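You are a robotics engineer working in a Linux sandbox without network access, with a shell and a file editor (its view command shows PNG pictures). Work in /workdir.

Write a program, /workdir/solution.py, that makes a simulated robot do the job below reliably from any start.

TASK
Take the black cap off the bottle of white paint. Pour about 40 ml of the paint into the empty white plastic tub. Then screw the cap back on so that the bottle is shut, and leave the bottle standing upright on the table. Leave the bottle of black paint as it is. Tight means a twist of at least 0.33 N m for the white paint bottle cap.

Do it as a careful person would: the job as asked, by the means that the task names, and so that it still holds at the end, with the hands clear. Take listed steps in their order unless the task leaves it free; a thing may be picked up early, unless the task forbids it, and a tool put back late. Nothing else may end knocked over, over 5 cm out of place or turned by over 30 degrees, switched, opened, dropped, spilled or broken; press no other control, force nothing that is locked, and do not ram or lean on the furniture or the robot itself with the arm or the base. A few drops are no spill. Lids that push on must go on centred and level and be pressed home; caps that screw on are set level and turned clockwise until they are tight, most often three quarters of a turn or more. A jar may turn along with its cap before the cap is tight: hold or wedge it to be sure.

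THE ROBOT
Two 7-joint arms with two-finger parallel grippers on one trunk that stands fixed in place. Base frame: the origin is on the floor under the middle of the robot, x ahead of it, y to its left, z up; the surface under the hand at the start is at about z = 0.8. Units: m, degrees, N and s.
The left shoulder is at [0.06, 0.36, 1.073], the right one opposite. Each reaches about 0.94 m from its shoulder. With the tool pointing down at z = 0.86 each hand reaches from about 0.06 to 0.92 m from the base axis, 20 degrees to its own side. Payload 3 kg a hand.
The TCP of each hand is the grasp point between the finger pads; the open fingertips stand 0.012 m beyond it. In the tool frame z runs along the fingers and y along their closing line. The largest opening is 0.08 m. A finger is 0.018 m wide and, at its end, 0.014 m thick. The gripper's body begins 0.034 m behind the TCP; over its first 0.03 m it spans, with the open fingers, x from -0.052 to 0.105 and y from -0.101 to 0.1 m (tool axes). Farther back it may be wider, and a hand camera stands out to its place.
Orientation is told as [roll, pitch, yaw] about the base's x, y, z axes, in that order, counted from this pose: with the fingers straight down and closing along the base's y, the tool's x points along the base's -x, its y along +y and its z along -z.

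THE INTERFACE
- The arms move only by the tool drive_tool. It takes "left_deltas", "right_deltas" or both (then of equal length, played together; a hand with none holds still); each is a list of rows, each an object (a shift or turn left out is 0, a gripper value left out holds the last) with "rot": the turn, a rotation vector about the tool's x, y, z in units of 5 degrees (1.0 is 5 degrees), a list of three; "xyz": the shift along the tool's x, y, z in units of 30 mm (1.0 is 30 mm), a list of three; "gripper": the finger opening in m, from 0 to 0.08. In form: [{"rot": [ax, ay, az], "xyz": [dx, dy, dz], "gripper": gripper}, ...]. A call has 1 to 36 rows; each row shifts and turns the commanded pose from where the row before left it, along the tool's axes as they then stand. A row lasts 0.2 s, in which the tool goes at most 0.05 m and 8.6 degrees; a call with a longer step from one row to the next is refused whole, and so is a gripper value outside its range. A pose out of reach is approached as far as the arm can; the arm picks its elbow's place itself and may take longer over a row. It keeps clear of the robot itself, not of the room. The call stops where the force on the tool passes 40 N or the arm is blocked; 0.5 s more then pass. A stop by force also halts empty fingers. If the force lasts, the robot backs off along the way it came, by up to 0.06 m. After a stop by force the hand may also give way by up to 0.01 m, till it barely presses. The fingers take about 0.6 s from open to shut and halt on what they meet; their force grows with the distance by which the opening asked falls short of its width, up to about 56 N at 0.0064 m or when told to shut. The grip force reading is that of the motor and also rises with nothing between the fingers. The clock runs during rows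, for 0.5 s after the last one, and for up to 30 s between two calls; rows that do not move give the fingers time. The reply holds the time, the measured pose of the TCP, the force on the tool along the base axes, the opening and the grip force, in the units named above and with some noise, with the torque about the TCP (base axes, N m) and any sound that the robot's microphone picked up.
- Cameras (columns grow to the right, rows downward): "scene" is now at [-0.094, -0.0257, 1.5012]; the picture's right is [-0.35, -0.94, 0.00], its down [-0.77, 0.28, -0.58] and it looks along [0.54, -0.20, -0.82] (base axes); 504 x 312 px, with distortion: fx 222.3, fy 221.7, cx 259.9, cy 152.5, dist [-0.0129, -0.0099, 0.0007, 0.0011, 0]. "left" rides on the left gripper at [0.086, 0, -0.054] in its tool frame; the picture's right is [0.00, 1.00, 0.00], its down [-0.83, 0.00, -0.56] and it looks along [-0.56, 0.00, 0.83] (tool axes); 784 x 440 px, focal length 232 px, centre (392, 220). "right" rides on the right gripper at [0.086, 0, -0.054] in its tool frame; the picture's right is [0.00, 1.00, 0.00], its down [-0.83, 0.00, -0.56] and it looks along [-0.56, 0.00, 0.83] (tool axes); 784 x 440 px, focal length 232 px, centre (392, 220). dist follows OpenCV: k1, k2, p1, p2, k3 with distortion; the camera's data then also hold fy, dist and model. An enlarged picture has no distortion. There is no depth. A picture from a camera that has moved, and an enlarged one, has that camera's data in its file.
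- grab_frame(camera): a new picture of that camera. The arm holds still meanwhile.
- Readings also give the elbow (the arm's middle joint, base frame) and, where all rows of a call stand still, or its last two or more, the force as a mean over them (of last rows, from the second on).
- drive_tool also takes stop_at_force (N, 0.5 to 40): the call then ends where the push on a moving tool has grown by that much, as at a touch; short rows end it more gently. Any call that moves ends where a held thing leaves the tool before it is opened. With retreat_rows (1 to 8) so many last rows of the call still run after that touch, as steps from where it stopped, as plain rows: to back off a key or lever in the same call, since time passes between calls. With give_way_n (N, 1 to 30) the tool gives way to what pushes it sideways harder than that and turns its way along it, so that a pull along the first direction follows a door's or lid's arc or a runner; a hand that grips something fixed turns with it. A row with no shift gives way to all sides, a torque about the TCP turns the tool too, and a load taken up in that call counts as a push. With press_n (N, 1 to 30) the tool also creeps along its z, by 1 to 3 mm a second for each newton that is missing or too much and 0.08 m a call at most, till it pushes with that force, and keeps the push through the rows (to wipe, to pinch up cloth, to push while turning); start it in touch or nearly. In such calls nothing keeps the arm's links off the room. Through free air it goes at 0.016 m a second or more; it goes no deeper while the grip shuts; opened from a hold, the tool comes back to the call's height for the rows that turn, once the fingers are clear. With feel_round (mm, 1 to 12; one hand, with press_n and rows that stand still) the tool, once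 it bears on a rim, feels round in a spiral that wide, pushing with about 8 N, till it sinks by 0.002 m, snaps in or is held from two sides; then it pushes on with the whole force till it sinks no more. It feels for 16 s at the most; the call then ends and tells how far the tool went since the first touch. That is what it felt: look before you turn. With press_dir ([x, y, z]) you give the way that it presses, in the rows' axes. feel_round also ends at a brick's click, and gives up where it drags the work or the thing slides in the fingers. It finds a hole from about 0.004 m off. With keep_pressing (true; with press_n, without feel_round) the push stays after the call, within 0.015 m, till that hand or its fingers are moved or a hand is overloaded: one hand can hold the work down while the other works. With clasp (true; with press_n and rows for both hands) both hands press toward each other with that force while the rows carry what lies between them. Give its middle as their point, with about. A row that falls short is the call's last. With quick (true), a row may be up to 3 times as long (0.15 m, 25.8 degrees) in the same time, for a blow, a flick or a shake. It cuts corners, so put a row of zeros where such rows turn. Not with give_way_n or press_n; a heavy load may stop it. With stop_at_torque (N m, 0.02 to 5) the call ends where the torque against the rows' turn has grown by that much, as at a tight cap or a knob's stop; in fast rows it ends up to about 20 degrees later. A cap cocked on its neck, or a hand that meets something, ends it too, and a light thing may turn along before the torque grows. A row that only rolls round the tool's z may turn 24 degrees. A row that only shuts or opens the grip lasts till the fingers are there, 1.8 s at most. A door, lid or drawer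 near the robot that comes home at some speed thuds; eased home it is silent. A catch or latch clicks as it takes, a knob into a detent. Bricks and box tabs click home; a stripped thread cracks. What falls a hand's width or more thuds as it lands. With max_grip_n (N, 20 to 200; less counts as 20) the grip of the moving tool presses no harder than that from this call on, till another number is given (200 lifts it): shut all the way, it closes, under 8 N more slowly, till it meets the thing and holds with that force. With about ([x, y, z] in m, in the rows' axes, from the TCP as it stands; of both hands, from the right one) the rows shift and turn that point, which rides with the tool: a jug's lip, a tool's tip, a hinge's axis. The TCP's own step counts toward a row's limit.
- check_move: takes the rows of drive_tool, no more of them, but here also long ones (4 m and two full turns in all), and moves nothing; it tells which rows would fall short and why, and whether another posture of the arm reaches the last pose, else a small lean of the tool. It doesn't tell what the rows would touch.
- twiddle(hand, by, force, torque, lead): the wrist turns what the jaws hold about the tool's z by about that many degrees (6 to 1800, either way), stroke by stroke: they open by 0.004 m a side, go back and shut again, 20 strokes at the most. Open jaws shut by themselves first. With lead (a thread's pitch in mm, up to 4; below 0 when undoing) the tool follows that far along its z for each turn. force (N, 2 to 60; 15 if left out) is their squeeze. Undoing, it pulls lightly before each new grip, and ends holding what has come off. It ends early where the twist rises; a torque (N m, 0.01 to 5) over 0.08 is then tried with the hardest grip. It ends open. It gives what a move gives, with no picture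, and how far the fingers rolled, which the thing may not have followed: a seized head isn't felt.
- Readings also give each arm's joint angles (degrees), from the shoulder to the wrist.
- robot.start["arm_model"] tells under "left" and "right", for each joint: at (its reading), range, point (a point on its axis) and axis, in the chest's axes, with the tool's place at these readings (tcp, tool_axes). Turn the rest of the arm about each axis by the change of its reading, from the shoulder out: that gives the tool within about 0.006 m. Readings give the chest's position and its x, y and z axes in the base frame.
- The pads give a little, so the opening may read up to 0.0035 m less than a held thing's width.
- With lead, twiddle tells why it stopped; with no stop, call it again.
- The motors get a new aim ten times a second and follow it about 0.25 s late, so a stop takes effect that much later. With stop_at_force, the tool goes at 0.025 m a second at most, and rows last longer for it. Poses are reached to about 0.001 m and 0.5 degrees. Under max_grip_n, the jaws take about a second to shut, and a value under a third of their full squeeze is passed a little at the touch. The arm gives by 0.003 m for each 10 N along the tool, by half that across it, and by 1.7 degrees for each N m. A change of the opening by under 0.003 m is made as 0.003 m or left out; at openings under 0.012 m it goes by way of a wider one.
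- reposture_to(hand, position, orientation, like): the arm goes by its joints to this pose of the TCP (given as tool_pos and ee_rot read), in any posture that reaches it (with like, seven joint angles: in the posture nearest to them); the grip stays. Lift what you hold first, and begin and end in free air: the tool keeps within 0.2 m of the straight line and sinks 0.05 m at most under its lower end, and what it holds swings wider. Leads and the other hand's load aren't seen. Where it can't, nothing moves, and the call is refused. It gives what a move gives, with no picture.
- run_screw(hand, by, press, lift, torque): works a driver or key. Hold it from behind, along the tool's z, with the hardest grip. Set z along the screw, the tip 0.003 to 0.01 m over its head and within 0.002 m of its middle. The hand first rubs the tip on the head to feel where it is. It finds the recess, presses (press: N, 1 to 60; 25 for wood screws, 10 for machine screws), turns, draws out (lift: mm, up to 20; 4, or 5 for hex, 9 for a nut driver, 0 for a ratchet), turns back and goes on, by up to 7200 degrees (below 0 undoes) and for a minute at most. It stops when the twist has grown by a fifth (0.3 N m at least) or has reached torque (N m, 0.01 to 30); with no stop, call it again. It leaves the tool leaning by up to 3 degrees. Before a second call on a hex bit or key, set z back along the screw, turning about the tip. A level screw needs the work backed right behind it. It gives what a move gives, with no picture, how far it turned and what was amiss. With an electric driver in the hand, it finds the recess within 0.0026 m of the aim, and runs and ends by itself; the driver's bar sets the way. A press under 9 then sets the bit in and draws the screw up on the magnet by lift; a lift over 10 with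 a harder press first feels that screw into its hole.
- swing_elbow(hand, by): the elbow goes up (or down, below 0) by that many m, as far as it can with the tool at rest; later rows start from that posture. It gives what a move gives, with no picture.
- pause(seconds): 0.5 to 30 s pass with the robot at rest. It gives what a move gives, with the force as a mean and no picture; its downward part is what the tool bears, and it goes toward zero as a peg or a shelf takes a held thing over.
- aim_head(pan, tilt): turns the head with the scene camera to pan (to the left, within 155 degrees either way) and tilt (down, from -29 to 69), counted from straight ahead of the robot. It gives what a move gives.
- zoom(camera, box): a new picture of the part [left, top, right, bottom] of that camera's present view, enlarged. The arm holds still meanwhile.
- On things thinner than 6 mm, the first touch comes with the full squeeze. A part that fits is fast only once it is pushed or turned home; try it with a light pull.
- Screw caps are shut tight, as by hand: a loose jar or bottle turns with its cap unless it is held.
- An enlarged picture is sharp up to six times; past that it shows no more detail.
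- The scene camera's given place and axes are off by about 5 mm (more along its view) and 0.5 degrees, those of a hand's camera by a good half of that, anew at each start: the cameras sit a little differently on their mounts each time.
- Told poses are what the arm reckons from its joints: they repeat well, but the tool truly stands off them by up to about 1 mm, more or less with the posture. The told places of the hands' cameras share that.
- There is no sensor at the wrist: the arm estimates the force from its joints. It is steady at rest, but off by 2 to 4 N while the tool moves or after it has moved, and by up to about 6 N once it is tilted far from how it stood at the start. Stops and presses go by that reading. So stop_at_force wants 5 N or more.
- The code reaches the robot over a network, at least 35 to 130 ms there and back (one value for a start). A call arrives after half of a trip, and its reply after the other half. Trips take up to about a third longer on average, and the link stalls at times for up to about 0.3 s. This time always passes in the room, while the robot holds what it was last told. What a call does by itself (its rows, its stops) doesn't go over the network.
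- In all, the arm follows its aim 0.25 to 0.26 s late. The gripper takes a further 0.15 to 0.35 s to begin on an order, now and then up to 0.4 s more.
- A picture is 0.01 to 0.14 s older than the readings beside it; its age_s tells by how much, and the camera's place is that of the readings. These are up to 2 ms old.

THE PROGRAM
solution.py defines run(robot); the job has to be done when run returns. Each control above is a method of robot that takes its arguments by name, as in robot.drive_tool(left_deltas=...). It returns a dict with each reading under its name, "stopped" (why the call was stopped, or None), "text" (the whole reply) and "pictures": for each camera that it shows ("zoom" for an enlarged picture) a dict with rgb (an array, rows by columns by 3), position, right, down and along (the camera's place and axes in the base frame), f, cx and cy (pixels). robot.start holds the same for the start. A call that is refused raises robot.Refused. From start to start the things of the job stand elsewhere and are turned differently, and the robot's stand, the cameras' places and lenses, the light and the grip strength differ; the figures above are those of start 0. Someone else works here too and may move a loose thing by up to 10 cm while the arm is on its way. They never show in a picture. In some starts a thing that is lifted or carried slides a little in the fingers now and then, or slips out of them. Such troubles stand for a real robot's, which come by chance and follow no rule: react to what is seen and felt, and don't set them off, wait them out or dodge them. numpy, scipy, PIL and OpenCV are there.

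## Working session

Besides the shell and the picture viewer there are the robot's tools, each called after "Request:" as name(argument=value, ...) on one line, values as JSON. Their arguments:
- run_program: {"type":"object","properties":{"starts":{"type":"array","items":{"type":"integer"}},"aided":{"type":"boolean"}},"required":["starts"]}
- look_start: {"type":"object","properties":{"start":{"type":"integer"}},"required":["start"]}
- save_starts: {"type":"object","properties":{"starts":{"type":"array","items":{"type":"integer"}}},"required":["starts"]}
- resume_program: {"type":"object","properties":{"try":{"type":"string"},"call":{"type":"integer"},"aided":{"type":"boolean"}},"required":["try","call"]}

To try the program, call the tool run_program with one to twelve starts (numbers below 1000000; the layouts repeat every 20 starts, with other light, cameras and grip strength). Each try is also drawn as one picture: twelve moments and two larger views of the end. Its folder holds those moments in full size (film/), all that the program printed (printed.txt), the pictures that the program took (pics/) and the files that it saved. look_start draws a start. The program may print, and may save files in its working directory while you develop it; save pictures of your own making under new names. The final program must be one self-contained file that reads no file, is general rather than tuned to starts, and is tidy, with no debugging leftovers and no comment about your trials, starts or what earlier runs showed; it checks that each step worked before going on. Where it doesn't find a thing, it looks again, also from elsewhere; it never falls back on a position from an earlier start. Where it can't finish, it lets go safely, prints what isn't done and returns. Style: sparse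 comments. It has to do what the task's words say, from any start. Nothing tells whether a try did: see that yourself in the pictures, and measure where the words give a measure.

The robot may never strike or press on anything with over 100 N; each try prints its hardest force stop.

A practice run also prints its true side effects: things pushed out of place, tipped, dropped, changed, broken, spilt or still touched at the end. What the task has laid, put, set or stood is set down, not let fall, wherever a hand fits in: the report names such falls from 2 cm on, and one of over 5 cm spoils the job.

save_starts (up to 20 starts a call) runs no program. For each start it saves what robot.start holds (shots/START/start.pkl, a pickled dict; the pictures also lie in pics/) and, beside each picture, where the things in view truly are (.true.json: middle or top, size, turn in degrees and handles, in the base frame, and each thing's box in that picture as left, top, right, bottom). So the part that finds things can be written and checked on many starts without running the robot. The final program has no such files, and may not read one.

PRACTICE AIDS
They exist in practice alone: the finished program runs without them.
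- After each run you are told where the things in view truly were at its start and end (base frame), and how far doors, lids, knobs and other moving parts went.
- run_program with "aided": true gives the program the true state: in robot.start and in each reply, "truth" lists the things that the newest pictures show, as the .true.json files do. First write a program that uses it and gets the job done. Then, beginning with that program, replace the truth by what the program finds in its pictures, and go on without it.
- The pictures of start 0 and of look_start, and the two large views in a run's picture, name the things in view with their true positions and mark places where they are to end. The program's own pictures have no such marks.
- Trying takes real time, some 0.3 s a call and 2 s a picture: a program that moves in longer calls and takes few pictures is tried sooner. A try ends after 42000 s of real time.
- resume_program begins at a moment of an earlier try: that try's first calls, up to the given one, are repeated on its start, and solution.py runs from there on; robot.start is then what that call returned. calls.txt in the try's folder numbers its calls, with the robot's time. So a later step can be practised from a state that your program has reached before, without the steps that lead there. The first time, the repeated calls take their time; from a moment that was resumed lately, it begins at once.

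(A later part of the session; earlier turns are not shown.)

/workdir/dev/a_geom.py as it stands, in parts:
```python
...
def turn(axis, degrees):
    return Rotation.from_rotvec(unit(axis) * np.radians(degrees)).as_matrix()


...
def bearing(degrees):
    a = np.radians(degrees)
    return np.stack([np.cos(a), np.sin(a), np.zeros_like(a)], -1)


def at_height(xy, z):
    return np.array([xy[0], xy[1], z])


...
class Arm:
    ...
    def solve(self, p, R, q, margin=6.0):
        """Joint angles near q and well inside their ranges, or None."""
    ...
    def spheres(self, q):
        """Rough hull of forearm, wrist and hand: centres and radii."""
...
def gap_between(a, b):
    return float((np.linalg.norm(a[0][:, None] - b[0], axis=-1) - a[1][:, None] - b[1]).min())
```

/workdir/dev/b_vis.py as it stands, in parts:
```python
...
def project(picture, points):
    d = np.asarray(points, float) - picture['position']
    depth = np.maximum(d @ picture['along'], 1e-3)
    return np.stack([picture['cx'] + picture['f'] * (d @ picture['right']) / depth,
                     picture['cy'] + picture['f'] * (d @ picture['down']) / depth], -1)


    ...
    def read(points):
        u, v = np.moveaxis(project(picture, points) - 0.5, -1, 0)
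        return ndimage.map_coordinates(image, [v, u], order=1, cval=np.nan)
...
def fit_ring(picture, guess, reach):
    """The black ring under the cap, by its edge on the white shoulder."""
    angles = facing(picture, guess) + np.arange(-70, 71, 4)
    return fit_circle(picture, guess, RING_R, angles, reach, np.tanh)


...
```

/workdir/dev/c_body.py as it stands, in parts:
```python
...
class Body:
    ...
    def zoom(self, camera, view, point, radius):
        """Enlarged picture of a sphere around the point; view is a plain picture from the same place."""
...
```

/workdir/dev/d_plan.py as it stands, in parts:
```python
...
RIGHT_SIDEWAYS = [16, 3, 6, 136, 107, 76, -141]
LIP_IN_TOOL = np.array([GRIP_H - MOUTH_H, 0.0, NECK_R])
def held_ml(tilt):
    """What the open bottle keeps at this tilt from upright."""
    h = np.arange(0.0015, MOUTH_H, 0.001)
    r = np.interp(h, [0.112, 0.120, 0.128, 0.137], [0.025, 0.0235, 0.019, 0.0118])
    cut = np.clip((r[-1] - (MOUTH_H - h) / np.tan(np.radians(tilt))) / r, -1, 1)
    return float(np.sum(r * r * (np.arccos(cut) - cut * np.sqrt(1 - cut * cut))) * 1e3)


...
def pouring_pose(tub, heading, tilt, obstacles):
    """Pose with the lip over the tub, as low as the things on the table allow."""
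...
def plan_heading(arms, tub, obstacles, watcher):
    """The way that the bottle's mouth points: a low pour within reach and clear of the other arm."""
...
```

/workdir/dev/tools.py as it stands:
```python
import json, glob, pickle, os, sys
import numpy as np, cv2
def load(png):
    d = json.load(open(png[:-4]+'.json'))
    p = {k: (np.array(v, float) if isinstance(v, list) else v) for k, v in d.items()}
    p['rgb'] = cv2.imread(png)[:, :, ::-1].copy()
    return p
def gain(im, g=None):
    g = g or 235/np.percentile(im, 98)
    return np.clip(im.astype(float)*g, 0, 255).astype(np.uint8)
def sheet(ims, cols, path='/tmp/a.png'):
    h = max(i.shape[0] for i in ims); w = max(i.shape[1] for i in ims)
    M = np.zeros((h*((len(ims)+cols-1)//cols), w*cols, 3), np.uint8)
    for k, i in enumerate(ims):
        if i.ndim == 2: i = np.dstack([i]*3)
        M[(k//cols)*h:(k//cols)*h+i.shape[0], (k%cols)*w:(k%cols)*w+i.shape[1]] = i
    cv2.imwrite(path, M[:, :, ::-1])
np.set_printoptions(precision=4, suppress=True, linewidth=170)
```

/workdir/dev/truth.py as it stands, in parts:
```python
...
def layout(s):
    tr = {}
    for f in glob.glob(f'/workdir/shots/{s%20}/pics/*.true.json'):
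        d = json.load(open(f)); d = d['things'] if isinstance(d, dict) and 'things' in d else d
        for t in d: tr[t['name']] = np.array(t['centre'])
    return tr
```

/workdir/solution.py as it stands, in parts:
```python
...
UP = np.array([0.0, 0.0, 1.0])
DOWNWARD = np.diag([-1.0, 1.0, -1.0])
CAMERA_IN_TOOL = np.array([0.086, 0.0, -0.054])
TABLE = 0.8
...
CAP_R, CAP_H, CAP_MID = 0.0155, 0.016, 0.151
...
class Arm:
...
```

```bash
cd /workdir; cat runs/011_start6/log.txt | cut -c1-230; ls runs/011_start6/pics; cat runs/011_start6/calls.txt | cut -c1-120 | head -80; cat /tmp/t1.py; cat /tmp/t2.py
```

```text
grasp 19.7 w 0.03 0.0799 g 32.9 0.2 tle/l [ 1  0 77] t0 y10 cap/l [0 0 3] t0 y10 dp [ 173.1  671.3 -194.8] F [-1.0, 1.7, -0.5] Tz 0.13  
lift2 20.6 w 0.03 0.0799 g 33.2 0.0 tle/l [ 1  1 77] t0 y10 cap/l [0 0 3] t0 y10 dp [ 172.5  672.3 -175. ] F [-0.9, 2.0, -3.4] Tz 0.06  
lift 22.5 w 0.03 0.0799 g 33.1 0.1 tle/l [ 0  0 78] t0 y10 cap/l [0 1 4] t0 y10 dp [173.2 670.7  20.5] F [0.2, 1.2, -4.4] Tz -0.01  
station 26.0 w 0.03 0.0799 g 32.8 0.1 tle/l [ 1  0 78] t1 y10 cap/l [0 0 3] t1 y10 dp [-1.000e-01  4.196e+02  2.440e+01] F [0.2, 1.9, -3.7] Tz -0.04  
pre 28.6 w 0.03 0.0799 g 33.3 0.0 tle/l [ 1  0 78] t1 y10 cap/l [0 1 3] t1 y10 dp [  0.  119.5  94.4] F [0.3, 2.1, -3.6] Tz -0.03  
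held 34.8 w 0.03 0.0492 g 32.9 38.8 tle/r [-17   0   0] t0 y10 cap/l [0 0 3] t0 y10 dp [ 0.1 -0.3 94.4] F [1.2, 2.2, -3.3] Tz -0.02  
open 36.1 w 0.0498 0.0492 g 0.1 38.2 tle/r [-17   0   0] t0 y10 cap/l [0 0 5] t0 y10 dp [ 0.1 -0.3 95. ] F [1.1, 1.2, -1.2] Tz -0.03  
wound 40.1 w 0.0498 0.0492 g 0.0 39.0 tle/r [-17   0   0] t0 y10 cap/l [0 0 4] t0 y10 dp [ 0.4  0.1 94.3] F [-0.9, -0.1, -2.3] Tz -0.12  
shut 41.5 w 0.0297 0.0492 g 66.9 38.1 tle/r [-17   0   0] t1 y10 cap/l [0 0 3] t1 y10 dp [ 0.2 -0.1 93.8] F [-0.8, 0.3, -2.0] Tz -0.12  
un0 44.0 w 0.0297 0.0488 g 66.7 36.2 tle/r [-18   0   0] t0 y15 cap/l [0 0 3] t0 y60 dp [ 0.4  0.  94.5] F [-1.3, 1.9, 1.2] Tz 0.08  
un1 45.6 w 0.0297 0.0488 g 67.0 35.5 tle/r [-17   0   0] t0 y15 cap/l [0 0 3] t0 y110 dp [-0.2  0.  95. ] F [-0.8, 1.2, 0.8] Tz -0.03  
un2 47.3 w 0.0297 0.0488 g 67.1 35.9 tle/r [-18   0   0] t0 y15 cap/l [0 0 3] t0 y160 dp [ 0.2 -0.1 95.5] F [-1.4, -1.0, -0.3] Tz -0.03  
un3 48.8 w 0.0297 0.0488 g 66.9 35.4 tle/r [-17   0   0] t0 y15 cap/l [0 0 3] t0 y-150 dp [ 0.2 -0.3 96.1] F [-1.5, -0.6, 1.4] Tz 0.04  
un4 50.4 w 0.0297 0.0488 g 67.4 35.5 tle/r [-18   0   0] t0 y15 cap/l [-1  0  3] t0 y-100 dp [ 0.3 -0.7 96.8] F [0.9, -0.3, 0.2] Tz 0.12  
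un5 52.0 w 0.0297 0.0488 g 67.2 35.5 tle/r [-17   0   0] t0 y15 cap/l [0 0 4] t1 y-50 dp [ 0.2  0.1 97.2] F [0.5, -0.8, -1.2] Tz -0.01  
pull 54.3 w 0.0297 0.0488 g 67.1 35.8 tle/r [-18   0   0] t0 y15 cap/l [-1 -1  3] t1 y-50 dp [1.000e-01 8.000e-01 1.167e+02] F [-1.6, 1.8, -3.3] Tz -0.09  
off 56.6 w 0.0297 0.0488 g 67.4 36.0 tle/r [-18   0   0] t0 y15 cap/l [ 0 -1  3] t1 y-50 dp [0.00e+00 1.00e-01 1.27e+02] F [-0.3, 1.0, -1.2] Tz -0.08  
away 59.1 w 0.0294 0.0488 g 67.1 35.2 tle/r [-18   0   0] t0 y15 cap/l [0 0 3] t1 y-54 dp [ -1.  200.9 173.9] F [0.6, 0.7, -1.2] Tz -0.06  
35 63.2 w 0.0294 0.0488 g 66.9 35.8 tle/r [-18   0   0] t35 y27 cap/l [0 0 3] t1 y-54 dp [-77.9 364.2 260.2] F [-0.2, 1.1, -1.6] Tz -0.08  
watch 65.8 w 0.0294 0.0488 g 66.4 35.8 tle/r [-17   0   0] t35 y27 cap/l [-1  0  6] t32 y-106 dp [-35.6 178.   74.1] F [-0.4, 0.8, -0.1] Tz -0.09  
station 74.4 w 0.029 0.0488 g 66.8 35.7 tle/r [-17   0   0] t0 y15 cap/l [-1  0  5] t0 y-60 dp [  1.9 200.9 174.4] F [-0.5, 1.5, -1.6] Tz 0.06  
above 77.6 w 0.029 0.0488 g 67.5 35.7 tle/r [-17   0   0] t0 y15 cap/l [0 0 5] t0 y-60 dp [  0.5   0.  127.5] F [0.1, 0.7, -0.3] Tz -0.02  
touch 83.1 w 0.029 0.0488 g 67.2 35.4 tle/r [-17   0   0] t1 y15 cap/l [-1  0  5] t1 y-60 dp [ 0.6 -1.1 99.2] F [-1.8, 0.9, -1.4] Tz 0.06 stopped in row 12 (left hand): the force on the tool changed by as muc 
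on0 85.7 w 0.029 0.0488 g 67.0 35.8 tle/r [-17   0   0] t1 y15 cap/l [-1  0  5] t1 y-110 dp [ 0.3 -0.3 98.2] F [-2.6, 0.5, 3.6] Tz -0.01  
on1 88.2 w 0.029 0.0488 g 67.1 35.7 tle/r [-17   0   0] t1 y15 cap/l [-1  0  5] t1 y-160 dp [ 0.3 -0.2 97.7] F [-2.0, 2.8, 6.1] Tz -0.05  
on2 90.8 w 0.029 0.0488 g 67.0 35.7 tle/r [-17   0   0] t1 y15 cap/l [0 0 5] t1 y151 dp [ 0.6  0.1 97.1] F [-2.3, 2.5, 5.2] Tz 0.17  
on3 93.4 w 0.029 0.0488 g 67.3 35.4 tle/r [-17  -1   0] t1 y15 cap/l [0 0 5] t0 y100 dp [ 1.  -0.5 96.6] F [-2.0, 2.1, 5.3] Tz 0.17  
on4 95.9 w 0.029 0.0488 g 67.1 35.4 tle/r [-17  -1   0] t1 y15 cap/l [ 0 -1  5] t0 y51 dp [ 1.1 -0.3 96. ] F [-1.2, 0.2, 5.8] Tz 0.1  
on5 97.3 w 0.029 0.0488 g 67.0 35.8 tle/r [-17   0   0] t1 y15 cap/l [0 0 5] t1 y37 dp [ 1.1 -0.7 95.9] F [0.1, 0.8, 0.7] Tz -0.42 stopped in row 4 (left hand): the torque grew by the amount asked; the 
pause 98.9 w 0.029 0.0488 g 66.9 35.8 tle/r [-17   0   0] t1 y15 cap/l [0 0 5] t1 y37 dp [ 1.2 -0.7 95.9] F [0.2, 0.2, -1.0] Tz -0.56  
open 100.3 w 0.0502 0.0488 g 0.0 35.7 tle/r [-17   0   0] t1 y14 cap/l [-1  0  5] t1 y36 dp [ 0.9 -0.7 95.9] F [1.1, -0.2, -1.0] Tz -0.08  
000_left.json
000_left.png
000_right.json
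000_right.png
000_scene.json
000_scene.png
004_right.json
004_right.png
005_left.json
005_left.png
009_left.json
009_left.png
010_zoom.json
010_zoom.png
012_left.json
012_left.png
013_zoom.json
013_zoom.png
017_left.json
017_left.png
018_zoom.json
018_zoom.png
027_right.json
027_right.png
033_right.json
033_right.png
034_zoom.json
034_zoom.png
037_left.json
037_left.png
038_zoom.json
038_zoom.png
041_left.json
041_left.png
042_zoom.json
042_zoom.png
057_left.json
057_left.png
058_zoom.json
058_zoom.png
059_right.json
059_right.png
060_zoom.json
060_zoom.png
066_left.json
066_left.png
067_zoom.json
067_zoom.png
077_left.json
077_left.png
078_zoom.json
078_zoom.png
1 2.8 s drive_tool
2 5.2 s drive_tool
3 5.2 s grab_frame
4 5.3 s grab_frame
5 9.3 s reposture_to
6 11.9 s drive_tool
7 12.0 s grab_frame
8 12.1 s zoom
9 13.5 s drive_tool
10 13.6 s grab_frame
11 13.7 s zoom
12 15.0 s drive_tool
13 15.8 s drive_tool
14 16.6 s drive_tool
15 16.6 s grab_frame
16 16.7 s zoom
17 19.7 s drive_tool
18 20.6 s drive_tool
19 22.5 s drive_tool
20 25.2 s drive_tool
21 26.0 s drive_tool
22 28.6 s drive_tool
23 28.6 s grab_frame
24 30.2 s drive_tool
25 31.0 s drive_tool
26 31.8 s drive_tool
27 34.8 s drive_tool
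28 34.8 s grab_frame
29 34.9 s zoom
30 36.1 s drive_tool
31 36.2 s grab_frame
32 36.3 s zoom
33 39.3 s drive_tool
34 40.1 s drive_tool
35 40.2 s grab_frame
36 40.3 s zoom
37 41.5 s drive_tool
38 44.0 s drive_tool
39 45.6 s drive_tool
40 47.3 s drive_tool
41 48.8 s drive_tool
42 50.4 s drive_tool
43 52.0 s drive_tool
44 54.3 s drive_tool
45 55.1 s drive_tool
46 55.9 s drive_tool
47 56.6 s drive_tool
48 56.7 s grab_frame
49 56.8 s zoom
50 56.9 s grab_frame
51 57.0 s zoom
52 59.1 s drive_tool
53 61.3 s drive_tool
54 63.2 s drive_tool
55 65.8 s drive_tool
56 65.9 s grab_frame
57 66.0 s zoom
58 68.7 s drive_tool
59 70.9 s drive_tool
60 72.8 s drive_tool
61 73.6 s drive_tool
62 74.4 s drive_tool
63 76.7 s drive_tool
64 77.6 s drive_tool
65 77.7 s grab_frame
66 77.8 s zoom
67 78.6 s drive_tool
68 79.4 s drive_tool
69 80.1 s drive_tool
70 83.1 s drive_tool
71 85.7 s drive_tool
72 88.2 s drive_tool
73 90.8 s drive_tool
74 93.4 s drive_tool
75 95.9 s drive_tool
76 97.3 s drive_tool
77 98.9 s pause
78 100.3 s drive_tool
79 106.2 s drive_tool
80 107.1 s drive_tool
import sys, time, re; sys.path.insert(0,'dev')
from tools import *; from truth import layout
for f in ('a_geom','b_vis'): exec(open(f'dev/{f}.py').read())
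for d in sorted(glob.glob('runs/011_*')+glob.glob('runs/008_*')+glob.glob('runs/007_*')):
    s=int(d.split('start')[1]); tr=layout(s)
    f=[x for x in sorted(glob.glob(d+'/pics/*.png')) if '000_' not in x]
    P=[load([x for x in f if x.endswith(h+'.png')][0]) for h in ('left','right')]
    out=[]; t=time.time()
    for name,sc in (('white paint bottle',white_bottle_score),('used mixing tub',tub_score),('black paint bottle',black_bottle_score)):
        p,v=search(sc,P,(0.28,-0.8),(0.9,0.5))
        places=grid((0.28,-0.8),(0.9,0.5),0.004); far=np.linalg.norm(places[...,:2]-tr.get(name,p)[:2],axis=-1)>0.03
        p2,v2=search(lambda a,b: sc(a,b)*far,P,(0.28,-0.8),(0.9,0.5))
        out.append('%s err %4.0f s %.2f 2nd %.2f'%(name[:5],1000*apart(p,tr.get(name,p)),v,v2))
    print(d[5:],*out,'%.1fs'%((time.time()-t)/2),sep=' | ')
import sys, time, re; sys.path.insert(0,'dev')
from tools import *; from truth import layout
for f in ('a_geom','b_vis'): exec(open(f'dev/{f}.py').read())
crops=[]
for d in sorted(glob.glob('runs/011_*')+glob.glob('runs/008_*')+glob.glob('runs/007_*')):
    s=int(d.split('start')[1]); tr=layout(s)
    f=[x for x in sorted(glob.glob(d+'/pics/*.png')) if '000_' not in x]
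    P=[load([x for x in f if x.endswith(h+'.png')][0]) for h in ('left','right')]
    out=[]
    for name,sc in (('white paint bottle',white_bottle_score),('used mixing tub',tub_score),('black paint bottle',black_bottle_score)):
        if name not in tr: continue
        places=grid((0.28,-0.8),(0.9,0.5),0.004); far=np.linalg.norm(places[...,:2]-tr[name][:2],axis=-1)>0.03
        o=name[:5]
        for pic in P:
            p,v=search(lambda a,b: sc(a,b)*~far,[pic],(0.28,-0.8),(0.9,0.5))
            p2,v2=search(lambda a,b: sc(a,b)*far,[pic],(0.28,-0.8),(0.9,0.5))
            o+=' %.2f/%.2f'%(v,v2)
        out.append(o)
        if name[0]=='w':
            p2,v2=search(lambda a,b: sc(a,b)*far,P,(0.28,-0.8),(0.9,0.5))
            for pic in P:
                u,v=project(pic,at_height(p2,0.955)).astype(int); im=np.pad(pic['rgb'],((50,50),(50,50),(0,0)))
                u,v=np.clip(u,0,783),np.clip(v,0,439); c=cv2.resize(im[v:v+100,u:u+100],(160,160)); cv2.circle(c,(80,80),3,(255,0,0),1); cv2.putText(c,'%.2f'%v2,(2,14),0,0.5,(255,255,0)); crops.append(c)
    print(d[5:],*out,sep=' | ')
sheet(crops,10)
```

```bash
cd /workdir; cat /tmp/l.py; echo ------; cat /tmp/m.py; echo -----; cat /tmp/n.py; ls runs/015_start3 runs/008_start1/pics | head -120
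```

```text
import sys; sys.path.insert(0,'dev')
from tools import *
for f in ('a_geom','b_vis0','c_body','d_plan'): exec(open(f'dev/{f}.py').read())
Z=[pickle.load(open(f,'rb')) for f in sorted(glob.glob('runs/013_start3/z*.pkl'))]
def fit_circle(z, c, h, r, image, angles=np.arange(0,360,3), span=0.008, sign=1):
    for it in range(3):
        rr = r+np.arange(-span,span,0.0001)
        P = at_height(c,h)+rr[None,:,None]*bearing(angles)[:,None]
        s = np.nan_to_num(sample(z,image,P),nan=0)*sign
        pts = P[np.arange(len(angles)), s.argmax(1)][:,:2]
        f = optimize.least_squares(lambda x: np.linalg.norm(pts-x[:2],axis=1)-x[2],[c[0],c[1],r],loss='cauchy',f_scale=0.0005)
        c, r = f.x[:2], f.x[2]; span=0.003
    return c, r, np.median(abs(f.fun)), pts
rows=[]
for z in Z:
    if not (z['tag'].startswith('lev') or z['tag'].startswith('empty')): continue
    g=np.log(gray(z,0.8)+5); gx,gy=np.gradient(g); mag=cv2.GaussianBlur(np.hypot(gx,gy),(0,0),2.0)
    c,r,e,_=fit_circle(z,z['T'],0.908,0.054,mag)
    az=np.degrees(np.arctan2(*(c-z['position'][:2])[::-1]))
    hs=np.arange(-0.006,0.045,0.0002); an=az+np.arange(-70,70,0.5)
    P=at_height(c,0.8)+hs[:,None,None]*UP+(0.0415+(0.0535-0.0415)*(hs-0.002)/0.106)[:,None,None]*bearing(an)[None]
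    U=np.nan_to_num(sample(z,gray(z,0.5),P))[::-1]
    im=gain(np.dstack([U]*3),2.6).copy(); cv2.putText(im,'%s %.0f'%(z['tag'],held_ml(z['tilt'])),(5,15),0,0.5,(255,255,0),1)
    for k in range(0,45,10): y=int((0.045-k/1000)/0.0002); cv2.line(im,(0,y),(10,y),(255,0,0),1)
    rows.append(im); print(z['tag'],c,round(r,4),round(e,5))
order=[rows[i*3+j] for j in range(3) for i in range(6)]
sheet(order,6)
------
import sys; sys.path.insert(0,'dev')
from tools import *
for f in ('a_geom','b_vis0','c_body','d_plan'): exec(open(f'dev/{f}.py').read())
src=open('/tmp/l.py').read(); exec(src[src.index('def fit_circle'):src.index('rows=[]')])
def rim(z):
    g=np.log(gray(z,0.8)+5); gx,gy=np.gradient(g); mag=cv2.GaussianBlur(np.hypot(gx,gy),(0,0),2.0)
    return fit_circle(z,z['T'],0.908,0.054,mag)[0]
gx,gy=np.meshgrid(np.arange(-0.045,0.045,0.0005),np.arange(-0.045,0.045,0.0005)); inside=np.hypot(gx,gy)<0.041
if __name__=='__main__':
  ims=[]
  for run in ('014','015'):
    Z=[pickle.load(open(f,'rb')) for f in sorted(glob.glob(f'runs/{run}_start3/z*.pkl'))]
    c=rim(Z[0]); P=at_height(c,0.8075)+np.stack([gx,gy,0*gx],-1)
    ref=sample(Z[0],gray(Z[0],1.5),P)
    for z in Z[1:]:
        if z['tag'][0]=='o' and z['tag']!='on': continue
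        g=sample(z,gray(z,1.5),P); m=(g>1.5*ref+4)&inside
        print(run,z['tag'],z['t'],round(z['tilt'],1),round(held_ml(z['tilt']),1),'cover %.3f'%(m.sum()/inside.sum()))
        im=gain(np.dstack([g]*3),2.5).copy(); cv2.putText(im,'%s %.1f'%(z['tag'],z['tilt']),(5,15),0,0.5,(255,255,0),1); ims.append(im)
  sheet(ims,9)
-----
import sys; sys.path.insert(0,'/tmp')
from m import *
Z=[pickle.load(open(f,'rb')) for f in sorted(glob.glob(f'runs/014_start3/z*.pkl'))]
E=pickle.load(open('runs/013_start3/z001.pkl','rb'))
rows=[]
for z in [E]+[z for z in Z if z['tag'] in ('o','o45','o8')]:
    c=rim(z) if z is E or z['tag']=='o' else c
    az=np.degrees(np.arctan2(*(c-z['position'][:2])[::-1]))
    hs=np.arange(0.0,0.030,0.0001); an=az+np.arange(-55,55,0.6)
    P=at_height(c,0.8)+hs[:,None,None]*UP+(0.0415+(0.0535-0.0415)*(hs-0.002)/0.106)[:,None,None]*bearing(an)[None]
    U=np.nan_to_num(sample(z,gray(z,0.5),P))
    prof=np.median(np.log(U+3),1); d=np.gradient(ndimage.gaussian_filter1d(prof,2))
    k=d.argmax() if z is E else d.argmin()
    print(z['tag'],round(z['tilt'],1),round(held_ml(z['tilt']),1),'edge %.1f'%(hs[k]*1000))
    im=gain(np.dstack([U[::-1]]*3),2.6).copy(); cv2.putText(im,'%s %.1f'%(z['tag'],z['tilt']),(5,15),0,0.5,(255,255,0),1)
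    for k in range(0,30,5): y=int((0.03-k/1000)/0.0001); cv2.line(im,(0,y),(10,y),(255,0,0),1)
    rows.append(im)
sheet(rows,10)
runs/008_start1/pics:
000_left.json
000_left.png
000_right.json
000_right.png
000_scene.json
000_scene.png
003_right.json
003_right.png
004_left.json
004_left.png
008_left.json
008_left.png
009_zoom.json
009_zoom.png
011_left.json
011_left.png
012_zoom.json
012_zoom.png
017_left.json
017_left.png
020_left.json
020_left.png
028_right.json
028_right.png
034_right.json
034_right.png
039_left.json
039_left.png
040_zoom.json
040_zoom.png
047_left.json
047_left.png
048_zoom.json
048_zoom.png
052_zoom.json
052_zoom.png
056_zoom.json
056_zoom.png
059_zoom.json
059_zoom.png
063_zoom.json
063_zoom.png
066_zoom.json
066_zoom.png
070_zoom.json
070_zoom.png
073_zoom.json
073_zoom.png
077_zoom.json
077_zoom.png
080_zoom.json
080_zoom.png
084_zoom.json
084_zoom.png
087_zoom.json
087_zoom.png
091_zoom.json
091_zoom.png
094_zoom.json
094_zoom.png
097_zoom.json
097_zoom.png
101_zoom.json
101_zoom.png
105_zoom.json
105_zoom.png
108_zoom.json
108_zoom.png
112_zoom.json
112_zoom.png
115_zoom.json
115_zoom.png
119_zoom.json
119_zoom.png
122_zoom.json
122_zoom.png
126_zoom.json
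126_zoom.png
129_zoom.json
129_zoom.png
136_right.json
136_right.png
141_left.json
141_left.png
142_zoom.json
142_zoom.png
153_left.json
153_left.png
162_left.json
162_left.png

runs/015_start3:
calls.txt
film
film.png
log.txt
pics
printed.txt
solution.py
z001.pkl
z002.pkl
z003.pkl
z004.pkl
z005.pkl
z006.pkl
z007.pkl
z008.pkl
z009.pkl
z010.pkl
z011.pkl
z012.pkl
z013.pkl
z014.pkl
z015.pkl
```

```bash
cd /workdir; cat > /tmp/s.py <<'E'
import sys; sys.path.insert(0,'dev')
from tools import *
ims=[]
for d in ('011_start6','011_start411','011_start3'):
    for f in sorted(glob.glob(f'runs/{d}/pics/*zoom.png')):
        im=gain(load(f)['rgb']); s=230/max(im.shape[:2]); im=cv2.resize(im,None,fx=s,fy=s,interpolation=cv2.INTER_AREA).copy()
        cv2.putText(im,f[-12:-9],(3,14),0,0.5,(255,0,0),1); ims.append(im)
    while len(ims)%5: ims.append(ims[-1]*0)
sheet(ims,5)
E
python3 /tmp/s.py
```

```text
(no output)
```

View /tmp/a.png

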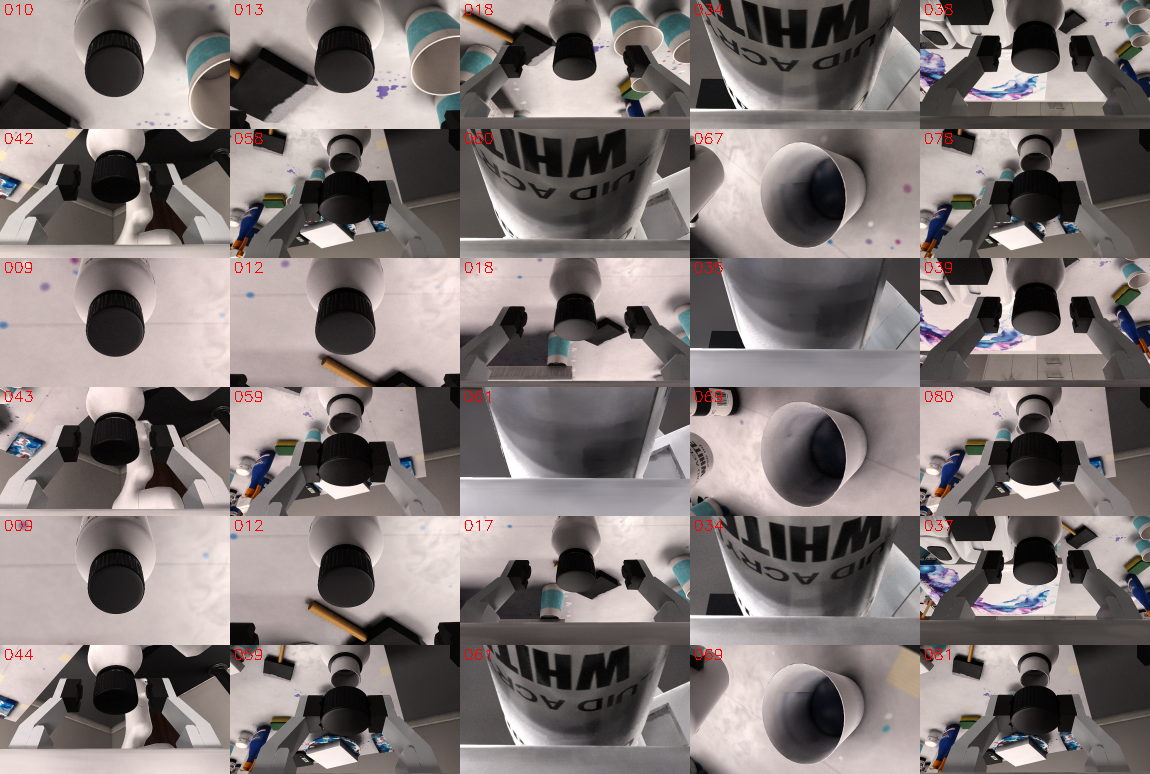

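```bash
cd /workdir; cat > /tmp/r.py <<'E'
import sys; sys.path.insert(0,'dev')
from tools import *; from truth import layout
for f in ('a_geom','b_vis'): exec(open(f'dev/{f}.py').read())
ims=[]
for d in sorted(glob.glob('runs/011_*')):
    s=int(d.split('start')[1]); B=layout(s)['white paint bottle']
    fs=sorted(glob.glob(d+'/pics/*zoom.png'))
    o=d[5:]
    for f in fs[:3]:
        p=load(f)
        m,c=fit_ring(p,at_height(B,TABLE+RING_H)+[0.002,-0.003,0],0.012)
        o+='  %s %.2f'%(np.round((m-B)[:2]*1000,1),c)
        im=gain(p['rgb']).copy()
        for u,v in project(p,m+RING_R*bearing(np.arange(0,360,10))): cv2.circle(im,(int(u),int(v)),1,(255,0,0),-1)
        for u,v in project(p,at_height(m,0.959)+CAP_R*bearing(np.arange(0,360,10))): cv2.circle(im,(int(u),int(v)),1,(0,255,0),-1)
        u,v=project(p,at_height(m,0.949)).astype(int)
        ims.append(np.pad(im,((200,200),(200,200),(0,0)))[v+50:v+350,u+80:u+320])
    print(o)
sheet(ims[:15],6)
E
python3 /tmp/r.py
```

```text
011_start1008  [-1.1 -0.3] 0.87  [-1.3 -0.8] 0.86  [-1.1 -1.1] 0.85
011_start13  [-5.4 -2.9] 0.84  [-5.8 -2.5] 0.83  [-5.4 -2.3] 0.83
011_start2009  [ 1.1 -0.8] 0.89  [ 1.  -0.6] 0.88  [ 0.1 -0.5] 0.87
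011_start3  [0.5 0.3] 0.91  [-0.2  0.4] 0.88  [-1.7  0.4] 0.82
011_start30010  [-1.  -1.1] 0.89  [-1.9 -1.4] 0.84  [-3.2 -1.3] 0.79
011_start411  [-0.4  0.1] 0.79  [0.3 0.1] 0.73  [1.6 0.2] 0.79
011_start6  [-1.5 -0.8] 0.83  [-1.6 -0.4] 0.80  [-1.4 -0.4] 0.81
011_start7  [1.6 1.6] 0.83  [1.5 1.2] 0.81  [1.5 1.3] 0.82
```

View /tmp/a.png

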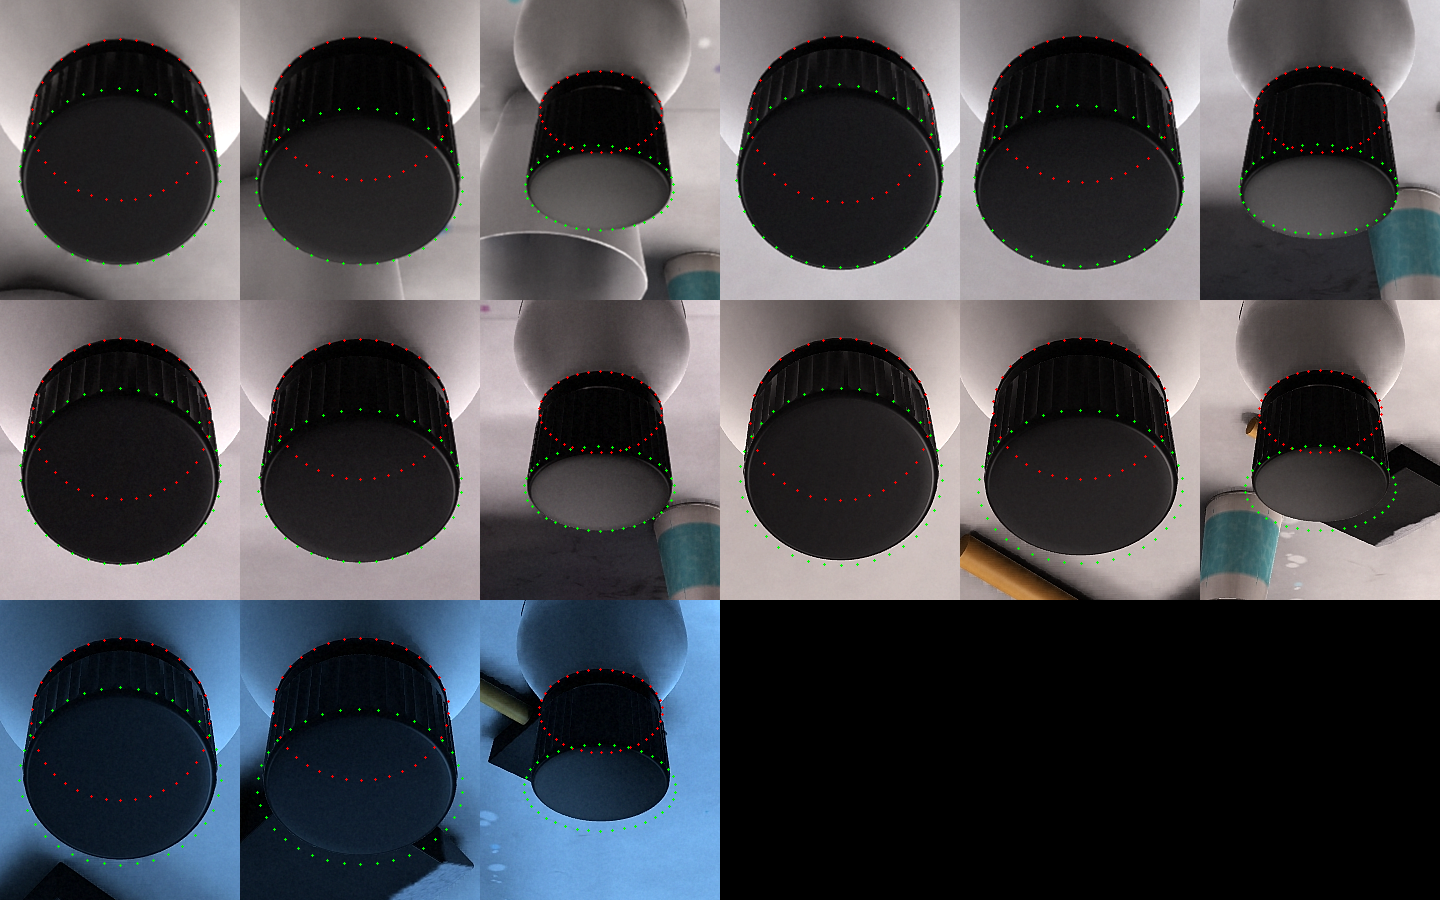

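```bash
cd /workdir; cat > /tmp/w.py <<'E'
import sys; sys.path.insert(0,'dev')
from tools import *; from truth import layout
for f in ('a_geom','b_vis','c_body','d_plan'): exec(open(f'dev/{f}.py').read())
st=pickle.load(open('shots/0/start.pkl','rb'))
arms={h:Arm(st,h) for h in ('left','right')}
print([(t,round(held_ml(t))) for t in (5,20,35,45,50,55,60,65,70,75,80,85,90,95)])
for p,R in (((0.5,0.2,1.33),turn([0,1,0],7)@DOWNWARD),((0.48,-0.05,1.27),turn([1,0,0],-15)@turn([0,1,0],7)@DOWNWARD),((0.62,0.08,1.25),turn([1,0,0],-10)@turn([0,1,0],15)@DOWNWARD),((0.4,0.05,1.25),turn([0,1,0],0)@DOWNWARD)):
    print(p,arms['left'].solve(np.array(p),R,arms['left'].at))
def watch(arm,tub,backs,H,pitch,roll):
    shoulder = arm.points[0]
    azimuth = np.degrees(np.arctan2(tub[1] - shoulder[1], tub[0] - shoulder[0]))
    for back in backs:
        for lean in (25, 45):
            R = turn(bearing(azimuth - 90), lean) @ turn(UP, azimuth + roll) @ turn([0, 1, 0], pitch) @ DOWNWARD
            p = at_height(tub, TABLE + H) - back * bearing(azimuth) - R @ CAMERA_IN_TOOL
            q = arm.solve(p, R, [30, 15, 0, 105, 35, 35, 90], margin=8)
            if q is not None and q[3] > 32:
                return p, R, q, back, lean
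for roll,pitch in ((112,15),(90,15)):
  print(roll,pitch)
  for s in range(20):
    L=layout(s); T=L['used mixing tub']; K=[L['black paint bottle']] if 'black paint bottle' in L else []
    p,R,q,back,lean=watch(arms['left'],T,(0.15,0.17,0.2,0.23),0.37,pitch,roll)
    hd=plan_heading(arms,T,K,q); qr=RIGHT_SIDEWAYS; g=[]
    for t in (35,60,80,95):
        pp,RR=pouring_pose(T,hd,t,K); qr=arms['right'].solve(pp,RR,qr); g.append(round(gap_between(arms['right'].spheres(qr),arms['left'].spheres(q)),3))
    d=R.T@(at_height(T,0.85)-p)-CAMERA_IN_TOOL; z=d@[-0.56,0,0.83]
    pp,RR=pouring_pose(T,hd,80,K)
    print(s,T[:2],back,lean,hd,g,q.round(),'px',round(232*d[1]/z),round(232*(d@[-0.83,0,-0.56])/z),'lip',round((pp+RR@LIP_IN_TOOL)[2],3))
E
python3 /tmp/w.py
```

```text
[(5, 259), (20, 257), (35, 256), (45, 254), (50, 251), (55, 247), (60, 240), (65, 231), (70, 217), (75, 193), (80, 151), (85, 100), (90, 51), (95, 14)]
(0.5, 0.2, 1.33) [ 12.4457  -7.4612   5.7302  87.3229   3.0388 106.7383  18.8017]
(0.48, -0.05, 1.27) [23.5588  2.9171 15.9102 87.8548 15.2621 85.3979 37.8035]
(0.62, 0.08, 1.25) [ 16.1885  24.373    7.5255  58.0054  12.3468 107.5589  24.7458]
(0.4, 0.05, 1.25) [ 20.6354 -18.5515  17.9503 111.091    5.6376  86.6327  37.3852]
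112 15
0 [ 0.668 -0.184] 0.15 25 90 [0.202, 0.175, 0.134, 0.1] [ 38.  10.  -3. 111.  34.  34.  77.] px 0 -80 lip 0.966
1 [ 0.731 -0.328] 0.15 25 90 [0.193, 0.156, 0.111, 0.076] [ 45.  38. -10.  71.  33.  47.  85.] px 0 -80 lip 0.966
2 [ 0.496 -0.091] 0.15 25 90 [0.204, 0.187, 0.16, 0.134] [ 22. -22.  13. 146.  44.  35.  66.] px 0 -80 lip 0.966
3 [ 0.541 -0.166] 0.15 25 90 [0.204, 0.183, 0.15, 0.124] [ 29.  -6.  10. 132.  38.  32.  72.] px 0 -80 lip 0.966
4 [ 0.517 -0.166] 0.15 25 90 [0.205, 0.185, 0.152, 0.126] [ 28.  -9.  12. 134.  40.  32.  70.] px 0 -80 lip 0.966
5 [ 0.565 -0.225] 0.15 25 90 [0.205, 0.181, 0.143, 0.115] [ 37.   3.   5. 120.  34.  32.  76.] px 0 -80 lip 0.966
6 [ 0.557 -0.089] 0.15 25 105 [0.206, 0.194, 0.155, 0.126] [ 23. -14.  10. 139.  41.  33.  69.] px 0 -80 lip 0.966
7 [ 0.689 -0.152] 0.15 25 45 [0.115, 0.122, 0.114, 0.08] [ 36.   9.  -4. 112.  34.  34.  77.] px 0 -80 lip 0.966
8 [ 0.541 -0.163] 0.15 25 90 [0.204, 0.183, 0.15, 0.124] [ 29.  -7.  10. 132.  38.  32.  72.] px 0 -80 lip 0.966
9 [ 0.542 -0.315] 0.15 25 90 [0.202, 0.171, 0.136, 0.109] [ 46.  12.   2. 109.  32.  34.  79.] px 0 -80 lip 0.966
10 [ 0.49  -0.114] 0.15 25 75 [0.198, 0.173, 0.151, 0.124] [ 24. -19.  14. 144.  44.  35.  66.] px 0 -80 lip 0.966
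11 [ 0.533 -0.326] 0.15 25 105 [0.195, 0.172, 0.126, 0.104] [ 47.  13.   2. 108.  31.  34.  79.] px 0 -80 lip 0.966
12 [ 0.502 -0.057] 0.15 25 90 [0.203, 0.187, 0.162, 0.132] [ 19. -25.  13. 149.  45.  36.  65.] px 0 -80 lip 0.966
13 [ 0.553 -0.241] 0.15 25 30 [0.104, 0.114, 0.099, 0.071] [ 38.   4.   5. 120.  34.  32.  76.] px 0 -80 lip 0.966
14 [ 0.765 -0.326] 0.15 25 90 [0.195, 0.157, 0.109, 0.073] [ 43.  44. -10.  60.  32.  51.  87.] px 0 -80 lip 0.966
15 [ 0.614 -0.163] 0.15 25 60 [0.162, 0.144, 0.132, 0.104] [ 33.   2.   3. 123.  35.  32.  75.] px 0 -80 lip 0.966
16 [ 0.587 -0.27 ] 0.15 25 75 [0.2, 0.164, 0.133, 0.106] [ 43.  11.   0. 110.  33.  34.  78.] px 0 -80 lip 0.966
17 [ 0.506 -0.158] 0.15 25 90 [0.205, 0.186, 0.154, 0.128] [ 28. -11.  13. 137.  41.  33.  69.] px 0 -80 lip 0.966
18 [ 0.56  -0.228] 0.15 25 90 [0.205, 0.181, 0.143, 0.116] [ 37.   3.   5. 121.  34.  32.  76.] px 0 -80 lip 0.966
19 [ 0.496 -0.249] 0.15 25 90 [0.206, 0.186, 0.146, 0.119] [ 36.  -1.  10. 125.  36.  32.  74.] px 0 -80 lip 0.966
90 15
0 [ 0.668 -0.184] 0.15 25 90 [0.192, 0.175, 0.133, 0.1] [ 34.  15.  -1. 101.  27.  45.  61.] px 0 -80 lip 0.966
1 [ 0.731 -0.328] 0.15 25 90 [0.192, 0.156, 0.111, 0.076] [39. 50. -2. 46. 22. 63. 72.] px 0 -80 lip 0.966
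2 [ 0.496 -0.091] 0.15 25 90 [0.193, 0.187, 0.16, 0.106] [ 25. -16.   9. 138.  34.  42.  52.] px 0 -80 lip 0.966
3 [ 0.541 -0.166] 0.15 25 90 [0.193, 0.183, 0.149, 0.106] [ 31.  -2.   7. 123.  30.  41.  57.] px 0 -80 lip 0.966
4 [ 0.517 -0.166] 0.15 25 90 [0.193, 0.185, 0.152, 0.106] [ 31.  -4.   8. 126.  31.  41.  56.] px 0 -80 lip 0.966
5 [ 0.565 -0.225] 0.15 25 90 [0.193, 0.181, 0.142, 0.106] [ 36.   8.   4. 111.  27.  42.  60.] px 0 -80 lip 0.966
6 [ 0.557 -0.089] 0.15 25 105 [0.194, 0.191, 0.154, 0.105] [ 26.  -9.   6. 131.  32.  41.  55.] px 0 -80 lip 0.966
7 [ 0.689 -0.152] 0.15 25 45 [0.115, 0.123, 0.114, 0.079] [ 33.  15.  -2. 102.  28.  44.  61.] px 0 -80 lip 0.966
8 [ 0.541 -0.163] 0.15 25 90 [0.193, 0.183, 0.15, 0.106] [ 31.  -2.   7. 123.  30.  41.  57.] px 0 -80 lip 0.966
9 [ 0.542 -0.315] 0.15 25 90 [0.194, 0.17, 0.135, 0.106] [42. 18.  4. 98. 25. 45. 63.] px 0 -80 lip 0.966
10 [ 0.49  -0.114] 0.15 25 75 [0.189, 0.173, 0.15, 0.105] [ 27. -14.   9. 136.  34.  42.  52.] px 0 -80 lip 0.966
11 [ 0.533 -0.326] 0.15 25 105 [0.185, 0.169, 0.126, 0.101] [43. 18.  4. 97. 25. 45. 64.] px 0 -80 lip 0.966
12 [ 0.502 -0.057] 0.15 25 90 [0.192, 0.186, 0.162, 0.106] [ 23. -20.   8. 141.  35.  42.  51.] px 0 -80 lip 0.966
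13 [ 0.553 -0.241] 0.15 25 30 [0.104, 0.114, 0.099, 0.071] [ 37.   9.   5. 110.  27.  42.  60.] px 0 -80 lip 0.966
14 [ 0.765 -0.326] 0.15 45 90 [0.186, 0.158, 0.11, 0.074] [37. 50.  1. 52. 31. 39. 59.] px 89 -80 lip 0.966
15 [ 0.614 -0.163] 0.15 25 60 [0.161, 0.143, 0.132, 0.099] [ 32.   6.   2. 113.  28.  42.  59.] px 0 -80 lip 0.966
16 [ 0.587 -0.27 ] 0.15 25 75 [0.19, 0.164, 0.132, 0.106] [39. 16.  2. 99. 26. 45. 63.] px 0 -80 lip 0.966
17 [ 0.506 -0.158] 0.15 25 90 [0.193, 0.186, 0.153, 0.106] [ 30.  -7.   9. 128.  32.  41.  55.] px 0 -80 lip 0.966
18 [ 0.56  -0.228] 0.15 25 90 [0.193, 0.181, 0.142, 0.106] [ 36.   8.   5. 111.  27.  42.  60.] px 0 -80 lip 0.966
19 [ 0.496 -0.249] 0.15 25 90 [0.194, 0.184, 0.146, 0.106] [ 37.   4.   8. 116.  28.  41.  59.] px 0 -80 lip 0.966
```

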